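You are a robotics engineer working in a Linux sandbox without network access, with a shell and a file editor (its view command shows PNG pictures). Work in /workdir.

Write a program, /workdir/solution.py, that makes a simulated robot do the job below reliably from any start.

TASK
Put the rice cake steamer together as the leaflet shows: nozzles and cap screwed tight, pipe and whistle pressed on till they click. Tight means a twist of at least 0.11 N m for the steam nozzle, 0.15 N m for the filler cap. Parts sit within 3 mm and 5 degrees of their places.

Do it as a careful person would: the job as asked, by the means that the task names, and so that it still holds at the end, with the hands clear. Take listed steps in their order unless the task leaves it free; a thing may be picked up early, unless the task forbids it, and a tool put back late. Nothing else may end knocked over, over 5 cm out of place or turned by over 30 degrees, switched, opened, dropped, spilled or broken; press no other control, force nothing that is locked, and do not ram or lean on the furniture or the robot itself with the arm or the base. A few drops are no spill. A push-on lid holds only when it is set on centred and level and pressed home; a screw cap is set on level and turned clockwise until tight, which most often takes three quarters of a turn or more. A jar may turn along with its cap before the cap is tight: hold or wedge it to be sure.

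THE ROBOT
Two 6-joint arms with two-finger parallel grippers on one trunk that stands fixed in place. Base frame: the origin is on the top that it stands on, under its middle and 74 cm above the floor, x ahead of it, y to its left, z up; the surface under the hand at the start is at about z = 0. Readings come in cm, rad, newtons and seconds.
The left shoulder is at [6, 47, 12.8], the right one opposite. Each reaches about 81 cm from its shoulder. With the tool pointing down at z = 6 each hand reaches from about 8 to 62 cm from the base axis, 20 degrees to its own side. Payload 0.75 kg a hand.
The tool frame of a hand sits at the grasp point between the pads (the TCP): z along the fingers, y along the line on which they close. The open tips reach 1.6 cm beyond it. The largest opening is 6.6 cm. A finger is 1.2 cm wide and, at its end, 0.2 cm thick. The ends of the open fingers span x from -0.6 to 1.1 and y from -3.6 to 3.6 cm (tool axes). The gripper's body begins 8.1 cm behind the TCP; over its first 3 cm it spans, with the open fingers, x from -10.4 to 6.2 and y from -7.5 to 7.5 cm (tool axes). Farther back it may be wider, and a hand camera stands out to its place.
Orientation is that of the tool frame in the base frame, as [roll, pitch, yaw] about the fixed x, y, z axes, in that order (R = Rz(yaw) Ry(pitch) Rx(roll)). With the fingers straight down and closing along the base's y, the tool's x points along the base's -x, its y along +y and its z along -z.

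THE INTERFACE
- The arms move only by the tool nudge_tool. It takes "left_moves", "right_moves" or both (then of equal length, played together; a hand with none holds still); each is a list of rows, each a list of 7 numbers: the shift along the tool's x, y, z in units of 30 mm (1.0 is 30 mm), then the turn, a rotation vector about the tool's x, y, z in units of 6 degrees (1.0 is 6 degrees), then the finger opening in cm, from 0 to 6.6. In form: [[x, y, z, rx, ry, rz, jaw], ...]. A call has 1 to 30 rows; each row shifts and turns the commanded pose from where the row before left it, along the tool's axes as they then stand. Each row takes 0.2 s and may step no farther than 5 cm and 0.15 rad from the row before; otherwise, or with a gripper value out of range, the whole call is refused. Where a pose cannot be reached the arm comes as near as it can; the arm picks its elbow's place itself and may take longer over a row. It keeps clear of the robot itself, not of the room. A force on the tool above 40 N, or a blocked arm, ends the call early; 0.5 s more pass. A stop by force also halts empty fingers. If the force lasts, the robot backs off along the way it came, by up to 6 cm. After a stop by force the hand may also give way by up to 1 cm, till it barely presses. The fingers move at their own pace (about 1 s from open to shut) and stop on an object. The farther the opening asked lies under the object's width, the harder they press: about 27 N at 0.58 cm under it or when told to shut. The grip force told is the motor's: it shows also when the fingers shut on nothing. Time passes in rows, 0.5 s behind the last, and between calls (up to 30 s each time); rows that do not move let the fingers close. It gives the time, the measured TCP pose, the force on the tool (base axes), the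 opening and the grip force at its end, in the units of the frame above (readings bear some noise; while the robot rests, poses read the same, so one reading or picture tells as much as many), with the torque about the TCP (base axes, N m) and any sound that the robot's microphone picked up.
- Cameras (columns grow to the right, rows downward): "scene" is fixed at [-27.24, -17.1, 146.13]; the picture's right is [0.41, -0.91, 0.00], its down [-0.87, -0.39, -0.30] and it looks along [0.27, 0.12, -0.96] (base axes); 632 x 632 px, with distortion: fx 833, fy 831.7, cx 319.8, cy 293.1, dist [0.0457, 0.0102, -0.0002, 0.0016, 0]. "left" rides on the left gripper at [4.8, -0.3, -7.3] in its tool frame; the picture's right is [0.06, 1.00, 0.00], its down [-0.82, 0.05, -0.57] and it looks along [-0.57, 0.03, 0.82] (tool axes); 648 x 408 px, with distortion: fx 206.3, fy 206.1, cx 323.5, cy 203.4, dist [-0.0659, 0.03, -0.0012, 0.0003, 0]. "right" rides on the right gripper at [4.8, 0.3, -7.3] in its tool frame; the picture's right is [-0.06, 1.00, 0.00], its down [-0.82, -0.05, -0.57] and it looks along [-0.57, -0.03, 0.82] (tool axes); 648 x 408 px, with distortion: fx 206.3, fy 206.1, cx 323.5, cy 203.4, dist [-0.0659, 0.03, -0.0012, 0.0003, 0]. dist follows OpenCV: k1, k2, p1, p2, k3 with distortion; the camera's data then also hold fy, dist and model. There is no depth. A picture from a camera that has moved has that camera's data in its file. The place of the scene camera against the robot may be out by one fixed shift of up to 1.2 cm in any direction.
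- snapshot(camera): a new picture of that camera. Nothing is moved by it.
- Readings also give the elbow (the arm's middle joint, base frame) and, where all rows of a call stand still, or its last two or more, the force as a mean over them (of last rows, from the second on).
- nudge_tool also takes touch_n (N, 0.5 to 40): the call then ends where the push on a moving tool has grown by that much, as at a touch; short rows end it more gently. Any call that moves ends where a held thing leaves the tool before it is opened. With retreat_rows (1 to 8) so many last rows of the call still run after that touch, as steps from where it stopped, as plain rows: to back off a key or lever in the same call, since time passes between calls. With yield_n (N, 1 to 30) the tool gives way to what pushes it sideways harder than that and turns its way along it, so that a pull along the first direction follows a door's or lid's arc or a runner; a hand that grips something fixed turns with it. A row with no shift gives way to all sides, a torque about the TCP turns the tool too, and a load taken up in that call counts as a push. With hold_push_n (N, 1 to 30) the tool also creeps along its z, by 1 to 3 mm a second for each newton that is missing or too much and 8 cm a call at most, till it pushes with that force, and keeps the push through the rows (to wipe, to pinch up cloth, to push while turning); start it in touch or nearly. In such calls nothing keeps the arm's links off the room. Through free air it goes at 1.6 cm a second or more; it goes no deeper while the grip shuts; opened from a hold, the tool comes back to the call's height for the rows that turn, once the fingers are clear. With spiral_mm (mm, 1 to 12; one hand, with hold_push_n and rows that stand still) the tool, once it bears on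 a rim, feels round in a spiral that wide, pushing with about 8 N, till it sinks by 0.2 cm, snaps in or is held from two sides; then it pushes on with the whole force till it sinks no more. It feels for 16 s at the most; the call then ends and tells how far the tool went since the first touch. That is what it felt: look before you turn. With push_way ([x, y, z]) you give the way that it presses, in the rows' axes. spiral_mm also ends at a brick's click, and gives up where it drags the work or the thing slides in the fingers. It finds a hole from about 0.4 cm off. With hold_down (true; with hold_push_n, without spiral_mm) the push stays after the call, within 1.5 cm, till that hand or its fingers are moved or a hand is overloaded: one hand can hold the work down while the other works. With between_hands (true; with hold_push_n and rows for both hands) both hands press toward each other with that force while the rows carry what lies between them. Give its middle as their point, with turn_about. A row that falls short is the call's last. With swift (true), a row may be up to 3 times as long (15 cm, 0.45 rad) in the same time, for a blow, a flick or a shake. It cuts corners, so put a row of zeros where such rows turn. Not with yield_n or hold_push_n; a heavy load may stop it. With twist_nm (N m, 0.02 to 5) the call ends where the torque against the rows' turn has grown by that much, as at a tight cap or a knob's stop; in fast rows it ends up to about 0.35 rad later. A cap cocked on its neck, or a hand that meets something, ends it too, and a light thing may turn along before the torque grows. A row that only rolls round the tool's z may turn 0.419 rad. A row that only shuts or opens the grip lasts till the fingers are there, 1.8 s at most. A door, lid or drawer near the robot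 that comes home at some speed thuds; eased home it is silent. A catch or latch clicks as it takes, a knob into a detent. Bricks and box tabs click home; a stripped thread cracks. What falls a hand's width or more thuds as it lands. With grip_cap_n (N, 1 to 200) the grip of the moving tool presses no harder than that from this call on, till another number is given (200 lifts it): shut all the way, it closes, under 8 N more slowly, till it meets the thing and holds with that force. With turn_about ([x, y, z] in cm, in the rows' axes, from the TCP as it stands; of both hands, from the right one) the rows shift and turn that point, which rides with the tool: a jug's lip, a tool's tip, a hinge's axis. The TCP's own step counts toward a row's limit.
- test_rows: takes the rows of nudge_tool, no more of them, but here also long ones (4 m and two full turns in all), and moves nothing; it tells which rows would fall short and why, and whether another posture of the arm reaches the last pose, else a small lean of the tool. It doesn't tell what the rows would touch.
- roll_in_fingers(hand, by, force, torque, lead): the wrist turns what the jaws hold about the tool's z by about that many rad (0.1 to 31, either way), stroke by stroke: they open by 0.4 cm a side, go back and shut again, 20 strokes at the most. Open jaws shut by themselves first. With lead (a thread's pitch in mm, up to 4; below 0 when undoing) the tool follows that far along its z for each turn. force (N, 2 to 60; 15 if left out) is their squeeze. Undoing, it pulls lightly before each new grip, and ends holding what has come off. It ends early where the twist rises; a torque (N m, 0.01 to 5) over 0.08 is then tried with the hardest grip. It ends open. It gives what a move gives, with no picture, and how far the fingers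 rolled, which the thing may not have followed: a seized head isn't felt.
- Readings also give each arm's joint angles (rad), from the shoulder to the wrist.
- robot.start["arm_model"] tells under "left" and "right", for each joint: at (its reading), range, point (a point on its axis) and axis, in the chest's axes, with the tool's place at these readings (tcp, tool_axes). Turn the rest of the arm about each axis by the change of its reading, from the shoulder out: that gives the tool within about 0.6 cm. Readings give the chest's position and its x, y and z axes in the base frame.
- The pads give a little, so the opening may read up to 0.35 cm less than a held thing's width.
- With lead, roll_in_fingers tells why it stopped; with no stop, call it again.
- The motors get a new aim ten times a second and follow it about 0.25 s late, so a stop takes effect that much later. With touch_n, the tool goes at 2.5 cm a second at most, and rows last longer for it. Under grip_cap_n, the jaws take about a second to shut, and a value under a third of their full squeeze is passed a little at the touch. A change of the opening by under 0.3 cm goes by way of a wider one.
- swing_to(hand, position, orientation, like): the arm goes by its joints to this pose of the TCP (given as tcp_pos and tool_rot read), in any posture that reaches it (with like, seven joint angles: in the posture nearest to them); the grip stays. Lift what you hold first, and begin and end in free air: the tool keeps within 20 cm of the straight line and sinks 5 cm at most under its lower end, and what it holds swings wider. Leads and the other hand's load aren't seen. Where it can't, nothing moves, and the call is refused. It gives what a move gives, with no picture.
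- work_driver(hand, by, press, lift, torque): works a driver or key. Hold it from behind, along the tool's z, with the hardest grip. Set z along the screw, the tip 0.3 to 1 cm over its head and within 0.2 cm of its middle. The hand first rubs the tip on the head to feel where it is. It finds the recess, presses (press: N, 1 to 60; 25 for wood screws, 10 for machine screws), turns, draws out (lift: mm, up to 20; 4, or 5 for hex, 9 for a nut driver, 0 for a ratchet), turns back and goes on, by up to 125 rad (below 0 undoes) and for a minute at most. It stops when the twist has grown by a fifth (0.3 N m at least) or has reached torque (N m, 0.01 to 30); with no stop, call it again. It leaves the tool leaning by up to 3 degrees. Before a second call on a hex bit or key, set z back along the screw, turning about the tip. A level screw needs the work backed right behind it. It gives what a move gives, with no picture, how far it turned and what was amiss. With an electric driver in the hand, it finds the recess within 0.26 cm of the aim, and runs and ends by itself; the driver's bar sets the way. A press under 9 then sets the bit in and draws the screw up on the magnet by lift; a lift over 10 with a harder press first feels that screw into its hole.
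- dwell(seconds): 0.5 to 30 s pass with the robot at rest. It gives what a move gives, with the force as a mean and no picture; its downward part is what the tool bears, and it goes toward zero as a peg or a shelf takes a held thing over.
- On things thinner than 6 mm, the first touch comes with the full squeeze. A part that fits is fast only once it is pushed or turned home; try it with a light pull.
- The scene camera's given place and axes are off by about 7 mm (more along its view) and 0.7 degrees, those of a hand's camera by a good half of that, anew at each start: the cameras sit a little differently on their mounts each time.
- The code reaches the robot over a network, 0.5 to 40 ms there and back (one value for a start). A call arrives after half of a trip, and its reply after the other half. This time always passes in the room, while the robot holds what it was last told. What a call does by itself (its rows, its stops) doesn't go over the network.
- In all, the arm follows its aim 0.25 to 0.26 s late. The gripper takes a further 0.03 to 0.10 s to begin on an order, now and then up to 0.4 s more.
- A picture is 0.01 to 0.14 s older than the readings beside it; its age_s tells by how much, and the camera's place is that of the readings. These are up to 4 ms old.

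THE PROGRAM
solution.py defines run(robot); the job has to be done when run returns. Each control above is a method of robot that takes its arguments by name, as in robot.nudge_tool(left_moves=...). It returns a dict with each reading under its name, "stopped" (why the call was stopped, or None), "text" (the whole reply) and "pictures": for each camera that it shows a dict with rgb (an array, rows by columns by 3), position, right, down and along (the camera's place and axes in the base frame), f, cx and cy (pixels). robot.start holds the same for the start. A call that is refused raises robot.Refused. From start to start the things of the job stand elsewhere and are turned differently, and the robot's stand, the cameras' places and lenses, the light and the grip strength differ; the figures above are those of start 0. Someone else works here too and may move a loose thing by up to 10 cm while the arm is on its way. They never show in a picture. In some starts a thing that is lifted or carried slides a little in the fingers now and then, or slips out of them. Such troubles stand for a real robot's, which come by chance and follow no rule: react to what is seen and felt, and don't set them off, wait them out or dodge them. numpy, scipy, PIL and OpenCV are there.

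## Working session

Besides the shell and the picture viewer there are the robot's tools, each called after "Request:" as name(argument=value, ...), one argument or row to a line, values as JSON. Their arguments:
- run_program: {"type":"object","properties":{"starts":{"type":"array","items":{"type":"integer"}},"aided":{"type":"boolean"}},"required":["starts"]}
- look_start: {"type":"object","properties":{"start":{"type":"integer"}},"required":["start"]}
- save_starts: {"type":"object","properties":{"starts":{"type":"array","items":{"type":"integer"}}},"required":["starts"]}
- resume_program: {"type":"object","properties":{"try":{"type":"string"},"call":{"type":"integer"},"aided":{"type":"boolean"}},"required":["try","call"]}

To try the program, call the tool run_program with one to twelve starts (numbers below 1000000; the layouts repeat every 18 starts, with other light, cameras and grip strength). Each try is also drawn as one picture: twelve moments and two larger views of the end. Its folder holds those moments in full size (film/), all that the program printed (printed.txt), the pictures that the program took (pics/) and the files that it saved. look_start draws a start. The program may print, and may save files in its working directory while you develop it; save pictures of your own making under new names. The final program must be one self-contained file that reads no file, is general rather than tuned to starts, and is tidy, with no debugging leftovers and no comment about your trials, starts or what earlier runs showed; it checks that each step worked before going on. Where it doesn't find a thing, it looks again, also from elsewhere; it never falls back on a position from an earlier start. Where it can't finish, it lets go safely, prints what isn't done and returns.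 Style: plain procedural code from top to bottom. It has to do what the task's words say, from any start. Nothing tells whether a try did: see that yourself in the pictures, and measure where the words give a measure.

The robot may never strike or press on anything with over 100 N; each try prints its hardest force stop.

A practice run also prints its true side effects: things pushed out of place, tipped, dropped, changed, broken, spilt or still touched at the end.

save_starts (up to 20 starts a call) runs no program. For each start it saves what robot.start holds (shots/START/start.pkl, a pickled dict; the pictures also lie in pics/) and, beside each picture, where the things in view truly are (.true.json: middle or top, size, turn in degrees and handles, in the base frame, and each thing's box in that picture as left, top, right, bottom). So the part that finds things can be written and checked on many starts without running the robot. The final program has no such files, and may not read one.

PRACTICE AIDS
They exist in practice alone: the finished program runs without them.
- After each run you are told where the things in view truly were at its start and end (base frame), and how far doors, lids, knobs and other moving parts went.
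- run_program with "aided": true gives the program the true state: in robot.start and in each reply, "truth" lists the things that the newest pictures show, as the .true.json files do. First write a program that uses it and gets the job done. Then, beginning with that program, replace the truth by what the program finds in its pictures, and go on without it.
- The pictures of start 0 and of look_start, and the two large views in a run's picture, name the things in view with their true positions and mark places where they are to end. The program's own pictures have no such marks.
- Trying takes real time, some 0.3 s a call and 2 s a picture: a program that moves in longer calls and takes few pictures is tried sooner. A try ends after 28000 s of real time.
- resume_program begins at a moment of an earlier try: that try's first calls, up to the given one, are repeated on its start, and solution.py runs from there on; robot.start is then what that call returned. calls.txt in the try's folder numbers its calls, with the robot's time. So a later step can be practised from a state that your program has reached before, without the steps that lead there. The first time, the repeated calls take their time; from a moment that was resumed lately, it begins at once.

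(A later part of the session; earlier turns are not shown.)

```bash
cd /workdir; d=runs/002_start0; ls $d $d/pics $d/film; head -c 5000 $d/printed.txt | tail -c 3600; head -20 $d/calls.txt; head -c 600 $d/pics/*5*.true.json
```

```text
runs/002_start0:
calls.txt
film
film.png
pics
printed.txt
solution.py

runs/002_start0/film:
00_0s.png
01_6s.png
02_6s.png
03_11s.png
04_17s.png
05_17s.png
06_19s.png
07_19s.png
08_24s.png
09_30s.png
10_30s.png
11_30s.png

runs/002_start0/pics:
000_left.json
000_left.png
000_right.json
000_right.png
000_scene.json
000_scene.png
007_right.json
007_right.png
009_right.json
009_right.png
011_right.json
011_right.png
013_right.json
013_right.png
015_right.json
015_right.png
019_right.json
019_right.png
022_right.json
022_right.png
024_right.json
024_right.png
025_scene.json
025_scene.png
029_left.json
029_left.png
031_left.json
031_left.png
035_left.json
035_left.png
": [0.8, 3.4]}, {"name": "steam nozzle", "centre": [20.2, -26.1, 2.1], "size": [4.0, 4.0, 2.6], "yaw
['Refused', 'start']
right to [ 28. -30.  20.] err [ 0.04 -0.18  0.42] [-0.02 -0.63  0.32] None [] 2.4 [0.5, 0.1, 4.0] [0.658, -0.271, 0.0, 1.937, -0.007, 1.468, 0.653]
clock: 2.4
left_tcp_pos: [30.06, 46.93, 32.64]
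left_tool_rot: [-3.14, -0.005, 3.141]
left_contact_force: [-0.3, -1.1, -0.5]
left_ft_torque: [0.07, 0.01, 0.05]
left_grip_width: 6.61
left_grip_force: 0.0
left_joint angles: [0.002, -0.335, 0.0, 1.583, 0.002, 1.901, 0.002]
left_elbow: [1.74, 46.99, 43.21]
right_tcp_pos: [28.04, -30.18, 20.42]
right_tool_rot: [3.142, 0.011, -3.136]
right_contact_force: [0.5, 0.1, 4.0]
right_ft_torque: [-0.17, 0.14, -0.03]
right_grip_width: 6.58
right_grip_force: 0.0
right_joint angles: [0.658, -0.271, 0.0, 1.937, -0.007, 1.468, 0.653]
right_elbow: [4.06, -48.63, 43.37]
right joints allow a turn about the tool's z of: [2.269, -3.665]
chest position: [-0.0, -0.01, 12.8]
chest axes: [[1.0, 0.0, 0.0], [0.0, 1.0, 0.0], [0.0, 0.0, 1.0]]
dict_keys(['stopped', 'text', 'clock', 'left_tcp_pos', 'left_tool_rot', 'left_contact_force', 'left_ft_torque', 'left_grip_width', 'left_grip_force', 'left_joint angles', 'left_elbow', 'right_tcp_pos', 'right_tool_rot', 'right_contact_force', 'right_ft_torque', 'right_grip_width', 'right_grip_force', 'right_joint angles', 'right_elbow', "right joints allow a turn about the tool's z of", 'chest position', 'chest axes', 'truth', 'pictures'])
right to [ 28. -30.  20.] err [ 0.02 -0.12  0.39] [-0.09 -0.63  0.32] None [] 3.1 [0.7, -0.8, 2.7] [0.66, -0.269, 0.0, 1.939, -0.007, 1.466, 0.654]
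right to [ 28. -30.  20.] err [ 0.01 -0.12  0.37] [-0.09 -0.52  0.32] None [] 3.9 [0.3, -0.7, 3.9] [0.66, -0.269, 0.0, 1.939, -0.007, 1.466, 0.654]
right to [ 28. -30.  20.] err [ 0.   -0.12  0.35] [-0.09 -0.52  0.32] None [] 4.6 [-0.1, -1.0, 3.9] [0.66, -0.269, 0.0, 1.939, -0.007, 1.466, 0.654]
right to [ 20. -30.  14.] err [ 0.26 -0.2  -0.04] [-1.01  0.28  0.21] None [] 6.0 [4.0, 4.2, 2.5] [0.873, -0.403, 0.0, 2.272, -0.007, 1.29, 0.871]
taken
dict_keys(['stopped', 'text', 'taken', 'truth', 'pictures'])
right to [ 20.  -26.1   8. ] err [ 0.04 -0.14  0.38] [-0.03 -0.52  0.21] None [] 7.2 [0.7, 0.5, 3.8] [0.981, -0.229, 0.0, 2.325, -0.009, 1.042, 0.981]
right to [ 20.  -26.1   8. ] err [ 0.06 -0.13  0.26] [-0.03 -0.52  0.21] None [] 8.3 [0.2, 1.2, 3.9] [0.981, -0.225, 0.0, 2.325, -0.009, 1.037, 0.981]
right to [ 20.  -26.1   8. ] err [ 0.03 -0.13  0.24] [-0.03 -0.52  0.32] None [] 9.5 [0.3, -1.0, 2.2] [0.983, -0.225, 0.0, 2.327, -0.009, 1.037, 0.981]
right to [ 20. -34.  12.] err [ 0.21  0.12 -0.16] [-0.61 -0.06 -0.03] None [] 10.9 [4.7, 4.2, 0.9] [0.754, -0.485, 0.0, 2.407, -0.009, 1.225, 0.757]
right to [ 20. -26.  22.] err [-0.13 -0.15 -0.19] [-0.38 -0.4  -0.09] None [] 12.7 [-2.5, -3.6, -5.0] [0.991, -0.356, 0.0, 1.967, -0.009, 1.532, 0.991]
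right to [ 18. -12.  22.] err [ 0.11 -0.26 -0.21] [-0.63 -0.37 -0.53] None [] 15.7 [-2.2, -7.5, -4.6] [1.241, 0.033, 0.0, 1.566, -0.01, 1.55, -0.321]
right to [16. -5. 17.] err [ 0.06 -0.47 -0.18] [-1.2  -0.38 -0.12] None [] 17.1 [-1.1, -8.1, -1.5] [1.339, 0.253, 0.0, 1.436, -0.01, 1.471, -0.23]
right to [20.  4. 16.] err [-0.07 -0.27 -0.43] [-0.8  -0.43 -0.12] None [] 18.5 [-4.7, -12.3, -4.8] [1.307, 0.654, 0.0, 0.833, -0.01, 1.669, -0.264]
right to [ 16. -15.  22.] err [ 0.1   0.53 -0.83] [-1.43 -0.2  -0.18] None [] 20.9 [1.2, 8.2, 1.4] [1.276, -0.045, 0.0, 1.681, -0.01, 1.529, -0.291]
left to [22. 28. 18.] err [-0.1   0.26  0.29] [-0.21 -0.4   0.09] None [] 23.7 [0.2, 0.5, 2.8] [0.869, -0.31 2.4 s nudge_tool
2 3.1 s nudge_tool
3 3.9 s nudge_tool
4 4.6 s nudge_tool
5 6.0 s nudge_tool
6 6.0 s snapshot
7 7.2 s nudge_tool
8 7.2 s snapshot
9 8.3 s nudge_tool
10 8.4 s snapshot
11 9.5 s nudge_tool
12 9.6 s snapshot
13 10.9 s nudge_tool
14 11.0 s snapshot
15 12.7 s nudge_tool
16 15.7 s nudge_tool
17 15.7 s snapshot
18 17.1 s nudge_tool
19 17.1 s snapshot
20 18.5 s nudge_toolhead: cannot open 'runs/002_start0/pics/*5*.true.json' for reading: No such file or directory
```

View /workdir/runs/002_start0/film.png

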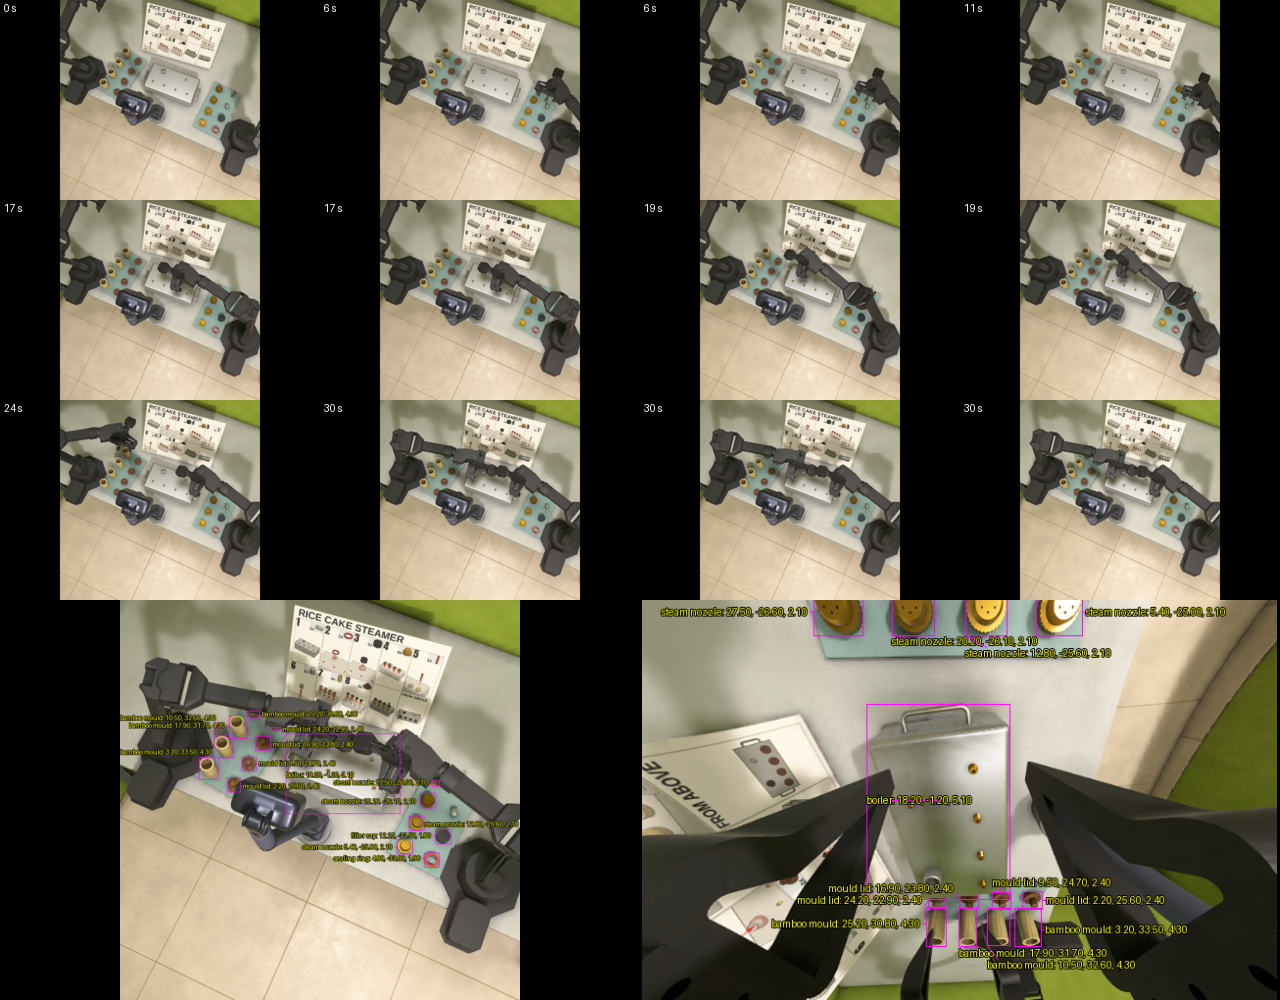

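```bash
cd /workdir; cat > mont.py <<'E'
import sys, cv2, numpy as np, glob, os
# usage: mont.py out cols scale [crop x0,y0,x1,y1] files...
def mont(out,files,cols=3,scale=1.0,crop=None,rot=True):
    ims=[]
    for f in files:
        im=cv2.imread(f) if isinstance(f,str) else f
        if crop: im=im[crop[1]:crop[3],crop[0]:crop[2]]
        if rot and isinstance(f,str) and 'scene' not in f: im=im[::-1,::-1]
        im=cv2.resize(np.ascontiguousarray(im),None,fx=scale,fy=scale,interpolation=cv2.INTER_CUBIC if scale>1 else cv2.INTER_AREA)
        if isinstance(f,str): cv2.putText(im,os.path.basename(f)[:-4],(3,14),0,0.5,(255,0,255),1)
        ims.append(im)
    H=max(i.shape[0] for i in ims);W=max(i.shape[1] for i in ims)
    n=-(-len(ims)//cols); o=np.zeros((n*H,cols*W,3),np.uint8)
    for k,i in enumerate(ims): o[k//cols*H:k//cols*H+i.shape[0],k%cols*W:k%cols*W+i.shape[1]]=i
    cv2.imwrite(out,o)
if __name__=='__main__':
    a=sys.argv[1:]; crop=None
    if ',' in a[3]: crop=[int(x) for x in a.pop(3).split(',')]
    mont(a[0],a[3:],int(a[1]),float(a[2]),crop)
E
d=runs/002_start0/pics; python3 mont.py v/a.png 3 1.3 100,0,548,300 $d/007_right.png $d/009_right.png $d/011_right.png $d/013_right.png $d/015_right.png $d/019_right.png $d/022_right.png $d/024_right.png $d/029_left.png $d/031_left.png $d/035_left.png
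```

```text
(no output)
```

View /workdir/v/a.png

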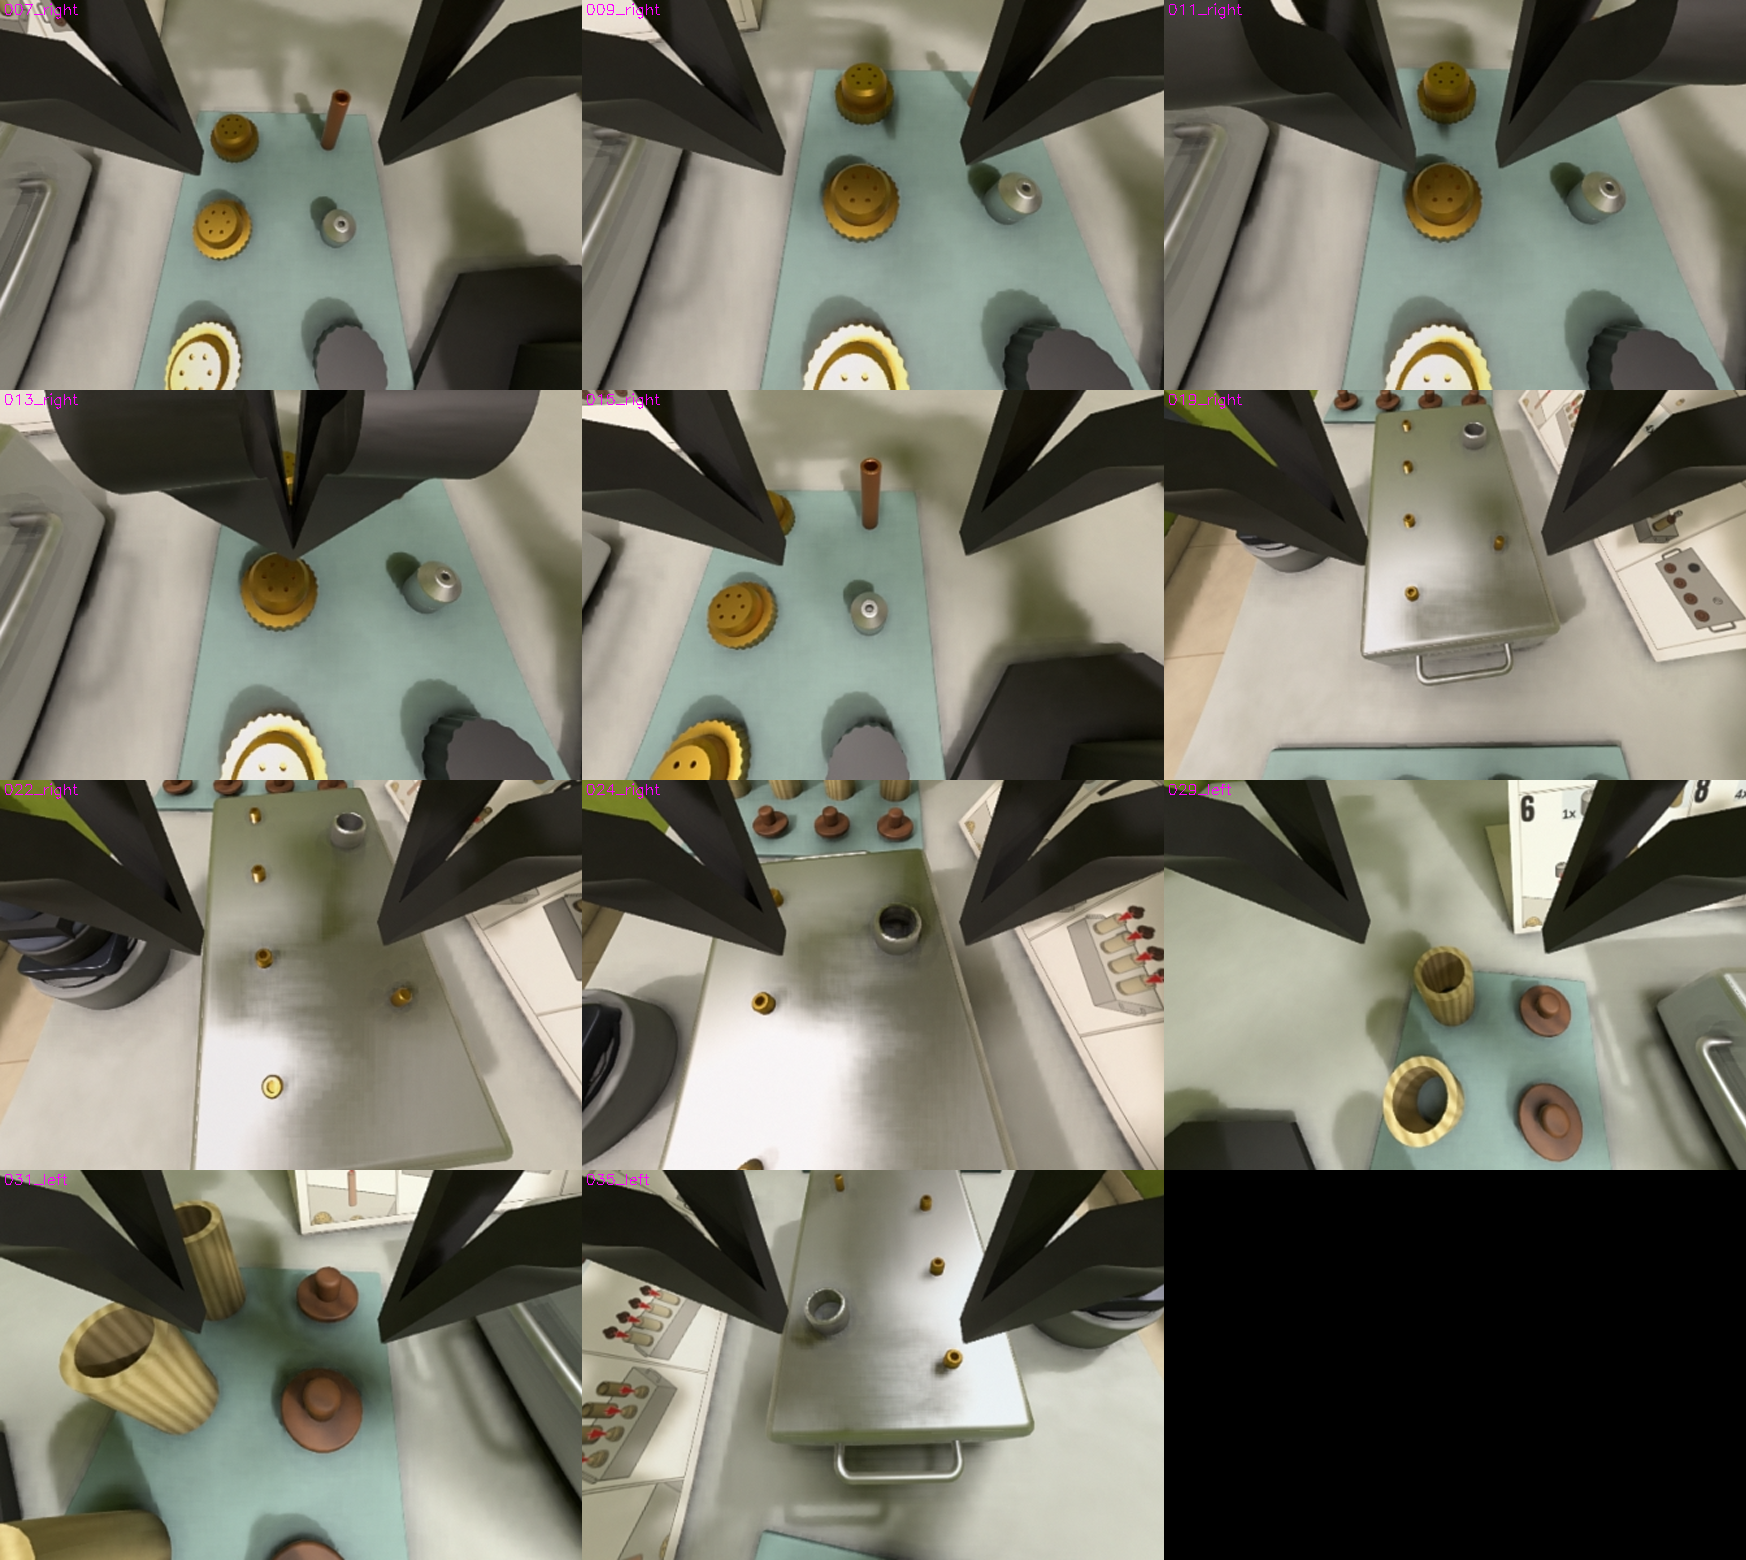

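```bash
cd /workdir; df -h . | tail -1; mkdir -p dev; cat > dev/logwrap.py <<'E'


# ---- development logging wrapper ----
import pickle as _pk, time as _tm
_run = run
class _Log:
    def __init__(s, robot):
        s._r = robot; s.start = robot.start; s.Refused = robot.Refused; s.log = []
        s._add('start', {}, robot.start)
    def _add(s, name, kw, r):
        d = {k: v for k, v in r.items() if k != 'pictures'}
        d['pictures'] = {c: {k: v for k, v in p.items() if k != 'rgb'} for c, p in (r.get('pictures') or {}).items()}
        s.log.append(dict(call=name, kw=kw, r=d, note=dict(globals().get('NOTE', {})), t=_tm.process_time()))
    def __getattr__(s, name):
        def f(**kw):
            r = getattr(s._r, name)(**kw)
            s._add(name, kw, r)
            return r
        return f
def run(robot):
    w = _Log(robot)
    globals()['LOG'] = w.log
    try:
        _run(w)
    finally:
        _pk.dump(w.log, open('log.pkl', 'wb'))
E
cat > dev/base.py <<'E'
import numpy as np, json
from scipy.spatial.transform import Rotation as Rot
np.set_printoptions(precision=2,suppress=True,linewidth=160)
NOTE={}
def pose(r,h):
    return np.array(r[h+'_tcp_pos']), Rot.from_euler('xyz',r[h+'_tool_rot']).as_matrix()
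def down(yaw=0,tilt=0,roll=0):
    return Rot.from_euler('z',yaw,degrees=True).as_matrix()@Rot.from_euler('y',-tilt,degrees=True).as_matrix()@Rot.from_euler('z',roll,degrees=True).as_matrix()@np.diag([-1.,1,-1])
def rows(p0,R0,p1,R1,jaw,step=2.5):
    rv=Rot.from_matrix(R0.T@R1).as_rotvec()
    n=int(max(1,np.ceil(np.linalg.norm(p1-p0)/step),np.ceil(np.linalg.norm(rv)/0.14)))
    out=[];R=R0
    for i in range(n):
        out.append([float(x) for x in list(R.T@(p1-p0)/n/3)+list(np.degrees(rv)/n/6)+[jaw]])
        R=R@Rot.from_rotvec(rv/n).as_matrix()
    return out
cmd={};S={}
def init(robot):
    S['robot']=robot;S['r']=robot.start
    for h in('left','right'): cmd[h]=pose(robot.start,h); S[h]=6.6
def go(h,p,R=None,jaw=None,step=2.5,quiet=False,still=0,**kw):
    p=np.array(p,float)
    if R is None: R=cmd[h][1]
    if jaw is not None: S[h]=jaw
    rw=rows(*cmd[h],p,R,S[h],step)+[[0,0,0,0,0,0,S[h]]]*still
    cmd[h]=(p,R); NOTE['cmd']=dict(cmd)
    for k in range(0,len(rw),30):
        r=S['robot'].nudge_tool(**{h+'_moves':rw[k:k+30]},**kw)
        if r['stopped']: break
    S['r']=r
    q,Q=pose(r,h)
    if not quiet or r['stopped']: print(h,'to',p,'err',q-p,Rot.from_matrix(Q@R.T).as_rotvec(degrees=True),r['stopped'],r['clock'],r[h+'_contact_force'],r[h+'_grip_width'])
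    return r
def snap(c):
    return S['robot'].snapshot(camera=c)
E
cat > dev/e1.py <<'E'
def run(robot):
    init(robot)
    T=robot.start['truth']; T=T['things'] if isinstance(T,dict) else T
    b=np.array(T[0]['centre'])
    rng=np.random.default_rng(int(b[0]*100))
    for h,s in (('right',1),('left',-1)):
        p=cmd[h][0].copy(); p[2]=30; go(h,p)
        go(h,[28,-s*35,28],down(0))
    for h,s in (('right',1),('left',-1)):
        go(h,[20,-s*20,24],down(s*70))
        for k in range(16):
            y=rng.uniform(-16,2)*s
            go(h,[b[0]+rng.uniform(-3,3),y,rng.uniform(15.5,21)],down(s*rng.uniform(55,110),rng.uniform(-5,20) if k%2 else 0),quiet=True,still=1)
            snap(h)
        go(h,[22,-s*22,24],down(s*70))
        go(h,[28,-s*35,24],down(s*30))
E
cat dev/base.py dev/e1.py dev/logwrap.py > solution.py
```

```text
/dev/vda        252G  1.4G   80G   2% /
```

Request:
run_program(
  starts=[0,1,5],
  aided=true,
)

```text
start 0: the program ran to its end; ended at 70 s after 74 calls; force stops 0; side effects: none; picture: runs/003_start0/film.png
truly, at the start (base frame, cm): boiler middle [18.2, -1.2, 5.1], turned -88.0 degrees; bamboo mould middle [25.2, 30.8, 4.3], turned 83.0 degrees; mould lid middle [24.2, 22.9, 2.4], turned 83.0 degrees; bamboo mould middle [17.9, 31.7, 4.3], turned 83.0 degrees; mould lid middle [16.9, 23.8, 2.4], turned 83.0 degrees; bamboo mould middle [10.5, 32.6, 4.3], turned 83.0 degrees; mould lid middle [9.5, 24.7, 2.4], turned 83.0 degrees; bamboo mould middle [3.2, 33.5, 4.3], turned 83.0 degrees; mould lid middle [2.2, 25.6, 2.4], turned 83.0 degrees; sealing ring middle [4.8, -33.0, 1.9], turned 86.0 degrees; steam nozzle middle [27.5, -26.6, 2.1], turned 86.0 degrees; steam nozzle middle [20.2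, -26.1, 2.1], turned 86.0 degrees; steam nozzle middle [12.8, -25.6, 2.1], turned 86.0 degrees; steam nozzle middle [5.4, -25.0, 2.1], turned 86.0 degrees; filler cap middle [12.2, -33.5, 1.8], turned 86.0 degrees; whistle pipe middle [27.0, -34.6, 4.1], turned 86.0 degrees
truly, at the end (base frame, cm): boiler middle [18.2, -1.2, 5.1], turned -88.0 degrees; bamboo mould middle [25.2, 30.8, 4.3], turned 83.0 degrees; mould lid middle [24.2, 22.9, 2.4], turned 83.0 degrees; bamboo mould middle [17.9, 31.7, 4.3], turned 83.0 degrees; mould lid middle [16.9, 23.8, 2.4], turned 83.0 degrees; bamboo mould middle [10.5, 32.6, 4.3], turned 83.0 degrees; mould lid middle [9.5, 24.7, 2.4], turned 83.0 degrees; bamboo mould middle [3.2, 33.5, 4.3], turned 83.0 degrees; mould lid middle [2.2, 25.6, 2.4], turned 83.0 degrees; sealing ring middle [4.8, -33.0, 1.9], turned 86.0 degrees; steam nozzle middle [27.5, -26.6, 2.1], turned 86.0 degrees; steam nozzle middle [20.2, -26.1, 2.1], turned 86.0 degrees; steam nozzle middle [12.8, -25.6, 2.1], turned 86.0 degrees; steam nozzle middle [5.4, -25.0, 2.1], turned 86.0 degrees; filler cap middle [12.2, -33.5, 1.8], turned 86.0 degrees; whistle pipe middle [27.0, -34.6, 4.1], turned 86.0 degrees
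right to [ 30.06 -46.99  30.  ] err [ 0.2   0.05 -0.13] [-0.23  0.92  0.12] None 0.8 [6.4, -0.4, 5.2] 6.58
right to [ 28. -35.  28.] err [-0.2  -0.23  0.23] [-0.09 -0.52  0.09] None 2.3 [0.2, -0.7, 2.7] 6.58
left to [30.06 46.98 30.  ] err [ 0.4  -0.01 -0.35] [-0.06  1.03  0.  ] None 3.3 [5.3, -0.4, 4.1] 6.61
left to [28. 35. 28.] err [-0.13  0.07  0.39] [-0.09 -0.29  0.15] None 4.8 [0.9, 0.3, 2.8] 6.61
right to [ 20. -20.  24.] err [-0.16 -0.42 -0.19] [-0.86 -0.33 -0.52] None 7.2 [-1.6, -5.8, -3.1] 6.58
right to [ 22. -22.  24.] err [ 0.01  0.4  -0.48] [-0.99 -0.04 -0.  ] None 36.3 [3.3, 6.4, 1.9] 6.58
right to [ 28. -35.  24.] err [ 0.09  0.16 -0.31] [-0.59  0.38  0.63] None 38.0 [6.2, 3.9, 1.8] 6.58
left to [20. 20. 24.] err [-0.07  0.42 -0.12] [ 0.76 -0.24  0.52] None 40.4 [-2.5, 5.4, -2.2] 6.61
left to [22. 22. 24.] err [ 0.08 -0.32 -0.48] [ 1.04 -0.02  0.  ] None 68.7 [2.5, -7.4, 1.2] 6.61
left to [28. 35. 24.] err [ 0.33 -0.36 -0.26] [ 0.73  0.5  -0.69] None 70.5 [5.3, -2.9, 1.1] 6.61

start 1: the program ran to its end; ended at 70 s after 74 calls; force stops 0; side effects: none; picture: runs/003_start1/film.png
truly, at the start (base frame, cm): boiler middle [18.5, 2.5, 5.1], turned -94.0 degrees; bamboo mould middle [26.9, 36.5, 4.3], turned 93.0 degrees; mould lid middle [27.3, 28.5, 2.4], turned 93.0 degrees; bamboo mould middle [19.5, 36.1, 4.3], turned 93.0 degrees; mould lid middle [19.9, 28.1, 2.4], turned 93.0 degrees; bamboo mould middle [12.1, 35.6, 4.3], turned 93.0 degrees; mould lid middle [12.6, 27.7, 2.4], turned 93.0 degrees; bamboo mould middle [5.6, 33.2, 4.3], turned 76.0 degrees; mould lid middle [5.2, 27.2, 2.4], turned 93.0 degrees; sealing ring middle [6.0, -29.6, 1.9], turned 94.0 degrees; steam nozzle middle [27.6, -20.1, 2.1],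 turned 94.0 degrees; steam nozzle middle [20.2, -20.6, 2.1], turned 94.0 degrees; steam nozzle middle [12.8, -21.1, 2.1], turned 94.0 degrees; steam nozzle middle [5.4, -21.6, 2.1], turned 94.0 degrees; filler cap middle [13.4, -29.1, 1.8], turned 94.0 degrees; whistle pipe middle [28.1, -28.1, 4.1], turned 94.0 degrees
truly, at the end (base frame, cm): boiler middle [18.5, 2.5, 5.1], turned -94.0 degrees; bamboo mould middle [26.9, 36.5, 4.3], turned 93.0 degrees; mould lid middle [27.3, 28.5, 2.4], turned 93.0 degrees; bamboo mould middle [19.5, 36.1, 4.3], turned 93.0 degrees; mould lid middle [19.9, 28.1, 2.4], turned 93.0 degrees; bamboo mould middle [12.1, 35.6, 4.3], turned 93.0 degrees; mould lid middle [12.6, 27.7, 2.4], turned 93.0 degrees; bamboo mould middle [5.6, 33.2, 4.3], turned 76.0 degrees; mould lid middle [5.2, 27.2, 2.4], turned 93.0 degrees; sealing ring middle [6.0, -29.6, 1.9], turned 94.0 degrees; steam nozzle middle [27.6, -20.1, 2.1], turned 94.0 degrees; steam nozzle middle [20.2, -20.6, 2.1], turned 94.0 degrees; steam nozzle middle [12.8, -21.1, 2.1], turned 94.0 degrees; steam nozzle middle [5.4, -21.6, 2.1], turned 94.0 degrees; filler cap middle [13.4, -29.1, 1.8], turned 94.0 degrees; whistle pipe middle [28.1, -28.1, 4.1], turned 94.0 degrees
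right to [ 39.66 -46.95  30.  ] err [-0.22 -0.02 -0.03] [-0.   -0.11  0.  ] None 1.2 [-5.6, -0.3, -6.8] 6.62
right to [ 28. -35.  28.] err [ 0.2   0.11 -0.18] [-0.72  0.69  0.15] None 3.1 [4.8, 2.4, 4.4] 6.62
left to [33.02 12.94 30.  ] err [-0.13  0.13  0.31] [-0.29 -0.17  0.06] None 4.0 [-7.1, 7.8, -6.1] 6.58
left to [28. 35. 28.] err [ 0.26 -0.23 -0.25] [0.09 0.74 0.09] None 6.6 [6.2, -2.7, 3.6] 6.58
right to [ 20. -20.  24.] err [-0.18 -0.37 -0.12] [-0.81 -0.53 -0.58] None 8.9 [-2.0, -5.3, -1.8] 6.62
right to [ 22. -22.  24.] err [-0.14  0.48 -0.57] [-0.97  0.01  0.57] None 37.1 [2.8, 4.8, 0.3] 6.62
right to [ 28. -35.  24.] err [ 0.12  0.32 -0.19] [-0.63  0.1   0.69] None 38.9 [5.3, 3.0, 2.5] 6.62
left to [20. 20. 24.] err [-0.13  0.54  0.21] [-0.31 -0.33  0.41] None 41.2 [-1.6, 5.0, -2.9] 6.58
left to [22. 22. 24.] err [-0.12 -0.18 -0.67] [ 0.81  0.45 -0.74] None 67.8 [0.3, -1.4, -3.9] 6.58
left to [28. 35. 24.] err [ 0.11 -0.15 -0.14] [-0.12  0.2  -0.69] None 69.5 [6.1, -3.5, 1.7] 6.58

start 5: the program ran to its end; ended at 70 s after 74 calls; force stops 0; side effects: none; picture: runs/003_start5/film.png
truly, at the start (base frame, cm): boiler middle [16.5, 2.5, 5.1], turned -82.0 degrees; bamboo mould middle [28.8, 34.4, 4.3], turned 92.0 degrees; mould lid middle [29.0, 26.4, 2.4], turned 92.0 degrees; bamboo mould middle [21.4, 34.2, 4.3], turned 92.0 degrees; mould lid middle [21.6, 26.2, 2.4], turned 92.0 degrees; bamboo mould middle [14.0, 33.9, 4.3], turned 92.0 degrees; mould lid middle [14.2, 25.9, 2.4], turned 92.0 degrees; bamboo mould middle [6.6, 33.7, 4.3], turned 92.0 degrees; mould lid middle [6.8, 25.7, 2.4], turned 92.0 degrees; sealing ring middle [3.7, -28.5, 1.9], turned 90.0 degrees; steam nozzle middle [25.9, -20.5, 2.1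], turned 90.0 degrees; steam nozzle middle [18.5, -20.5, 2.1], turned 90.0 degrees; steam nozzle middle [11.1, -20.5, 2.1], turned 90.0 degrees; steam nozzle middle [3.7, -20.5, 2.1], turned 90.0 degrees; filler cap middle [11.1, -28.5, 1.8], turned 90.0 degrees; whistle pipe middle [25.9, -28.5, 4.1], turned 90.0 degrees
truly, at the end (base frame, cm): boiler middle [16.5, 2.5, 5.1], turned -82.0 degrees; bamboo mould middle [28.8, 34.4, 4.3], turned 92.0 degrees; mould lid middle [29.0, 26.4, 2.4], turned 92.0 degrees; bamboo mould middle [21.4, 34.2, 4.3], turned 92.0 degrees; mould lid middle [21.6, 26.2, 2.4], turned 92.0 degrees; bamboo mould middle [14.0, 33.9, 4.3], turned 92.0 degrees; mould lid middle [14.2, 25.9, 2.4], turned 92.0 degrees; bamboo mould middle [6.6, 33.7, 4.3], turned 92.0 degrees; mould lid middle [6.8, 25.7, 2.4], turned 92.0 degrees; sealing ring middle [3.7, -28.5, 1.9], turned 90.0 degrees; steam nozzle middle [25.9, -20.5, 2.1], turned 90.0 degrees; steam nozzle middle [18.5, -20.5, 2.1], turned 90.0 degrees; steam nozzle middle [11.1, -20.5, 2.1], turned 90.0 degrees; steam nozzle middle [3.7, -20.5, 2.1], turned 90.0 degrees; filler cap middle [11.1, -28.5, 1.8], turned 90.0 degrees; whistle pipe middle [25.9, -28.5, 4.1], turned 90.0 degrees
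right to [ 31.32 -16.59  30.  ] err [-0.14 -0.21  0.11] [ 0.34 -0.17 -0.06] None 0.9 [-5.4, -7.6, -6.2] 6.58
right to [ 28. -35.  28.] err [-0.09  0.05 -0.15] [-0.09  0.4  -0.09] None 3.0 [5.6, 3.6, 5.6] 6.58
left to [27.79  8.36 30.  ] err [-0.15  0.31  0.42] [-0.64 -0.4   0.  ] None 4.0 [-5.3, 9.7, -6.6] 6.62
left to [28. 35. 28.] err [ 0.11 -0.02 -0.3 ] [-0.21  0.63 -0.09] None 6.9 [4.7, -2.3, 3.2] 6.62
right to [ 20. -20.  24.] err [-0.2  -0.48  0.01] [ 0.08 -0.13 -0.7 ] None 9.2 [-2.6, -5.5, -2.8] 6.58
right to [ 22. -22.  24.] err [ 0.04  0.22 -0.04] [-0.1   0.06  0.34] None 37.4 [3.0, 5.6, 2.4] 6.58
right to [ 28. -35.  24.] err [0.17 0.1  0.07] [0.41 0.04 0.63] None 39.2 [5.1, 3.7, 2.4] 6.58
left to [20. 20. 24.] err [-0.11  0.5   0.26] [-0.08 -0.13  0.41] None 41.5 [-2.6, 5.7, -2.5] 6.62
left to [22. 22. 24.] err [-0.06 -0.32 -0.34] [-0.12 -0.01 -0.11] None 68.6 [3.3, -6.1, 1.8] 6.62
left to [28. 35. 24.] err [ 0.17 -0.06 -0.33] [-0.33  0.19 -0.52] None 70.3 [5.4, -3.1, 1.5] 6.62
```

```bash
cd /workdir; cat > dev/lib.py <<'E'
import numpy as np, cv2, pickle, glob, json, os, sys
from scipy.spatial.transform import Rotation as Rot
np.set_printoptions(precision=2,suppress=True,linewidth=170)
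sys.path.insert(0,'/workdir')
from mont import mont
def load(d, rgb=True):
    d='/workdir/runs/'+d if not d.startswith('/') else d
    log=pickle.load(open(d+'/log.pkl','rb'))
    files={c:sorted(glob.glob(f'{d}/pics/*_{c}.png'),key=lambda f:int(os.path.basename(f).split('_')[0])) for c in('left','right','scene')}
    n={c:0 for c in files}; last=None; shots=[]
    for i,e in enumerate(log):
        if 'clock' in e['r']: last=e['r']
        for c,p in e['r']['pictures'].items():
            p=dict(p); p['file']=files[c][n[c]] if n[c]<len(files[c]) else None; n[c]+=1
            if rgb and p['file']: p['rgb']=cv2.imread(p['file'])[:,:,::-1].copy()
            shots.append(dict(cam=c,pic=p,r=last,i=i,truth=e['r'].get('truth'),note=e['note']))
    return log,shots
def campose(p):
    R=np.array([p['right'],p['down'],p['along']]).T
    u,_,vt=np.linalg.svd(R)
    return np.array(p['position'],float),u@vt
def proj(p,Xc):
    Xc=np.asarray(Xc,float)
    x=Xc[...,0]/Xc[...,2];y=Xc[...,1]/Xc[...,2];k1,k2,p1,p2,k3=p['dist'];r2=x*x+y*y
    g=1+r2*(k1+r2*(k2+r2*k3))
    return np.stack([p['f']*(x*g+2*p1*x*y+p2*(r2+2*x*x))+p['cx'],p['fy']*(y*g+p1*(r2+2*y*y)+2*p2*x*y)+p['cy']],-1)
def K(p): return np.array([[p['f'],0,p['cx']],[0,p['fy'],p['cy']],[0,0,1]])
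def rays(p,uv):
    x=cv2.undistortPointsIter(np.asarray(uv,float).reshape(-1,1,2),K(p),np.array(p['dist'],float),None,None,(3,50,1e-9)).reshape(-1,2)
    return np.c_[x,np.ones(len(x))]
def things(t): return t['things'] if isinstance(t,dict) else t
E
cat > t3.py <<'E'
from dev.lib import *
# boiler features from the scene pictures, in the boiler frame
out=[]
for i in (2,3,9,15):
    s=pickle.load(open(f'shots/{i}/start.pkl','rb')); b=json.load(open(f'shots/{i}/pics/000_scene.true.json'))['things'][0]
    p=s['pictures']['scene']; t,R=campose(p)
    u,v=np.meshgrid(np.arange(-18,18,0.04),np.arange(9,-9,-0.04))
    B=Rot.from_euler('z',b['yaw'],degrees=True).as_matrix()
    X=np.stack([u,v,0*u+9.0],-1)@B.T+[b['centre'][0],b['centre'][1],0]
    uv=proj(p,(X-t)@R).astype('f4')
    out.append(cv2.remap(p['rgb'][:,:,::-1],uv[...,0],uv[...,1],cv2.INTER_CUBIC))
mont('v/a.png',out,2,0.8)
log,sh=load('003_start0')
mont('v/b.png',[s['pic']['file'] for s in sh[3:9]],3,2,(170,0,470,260))
E
python3 t3.py
```

```text
(no output)
```

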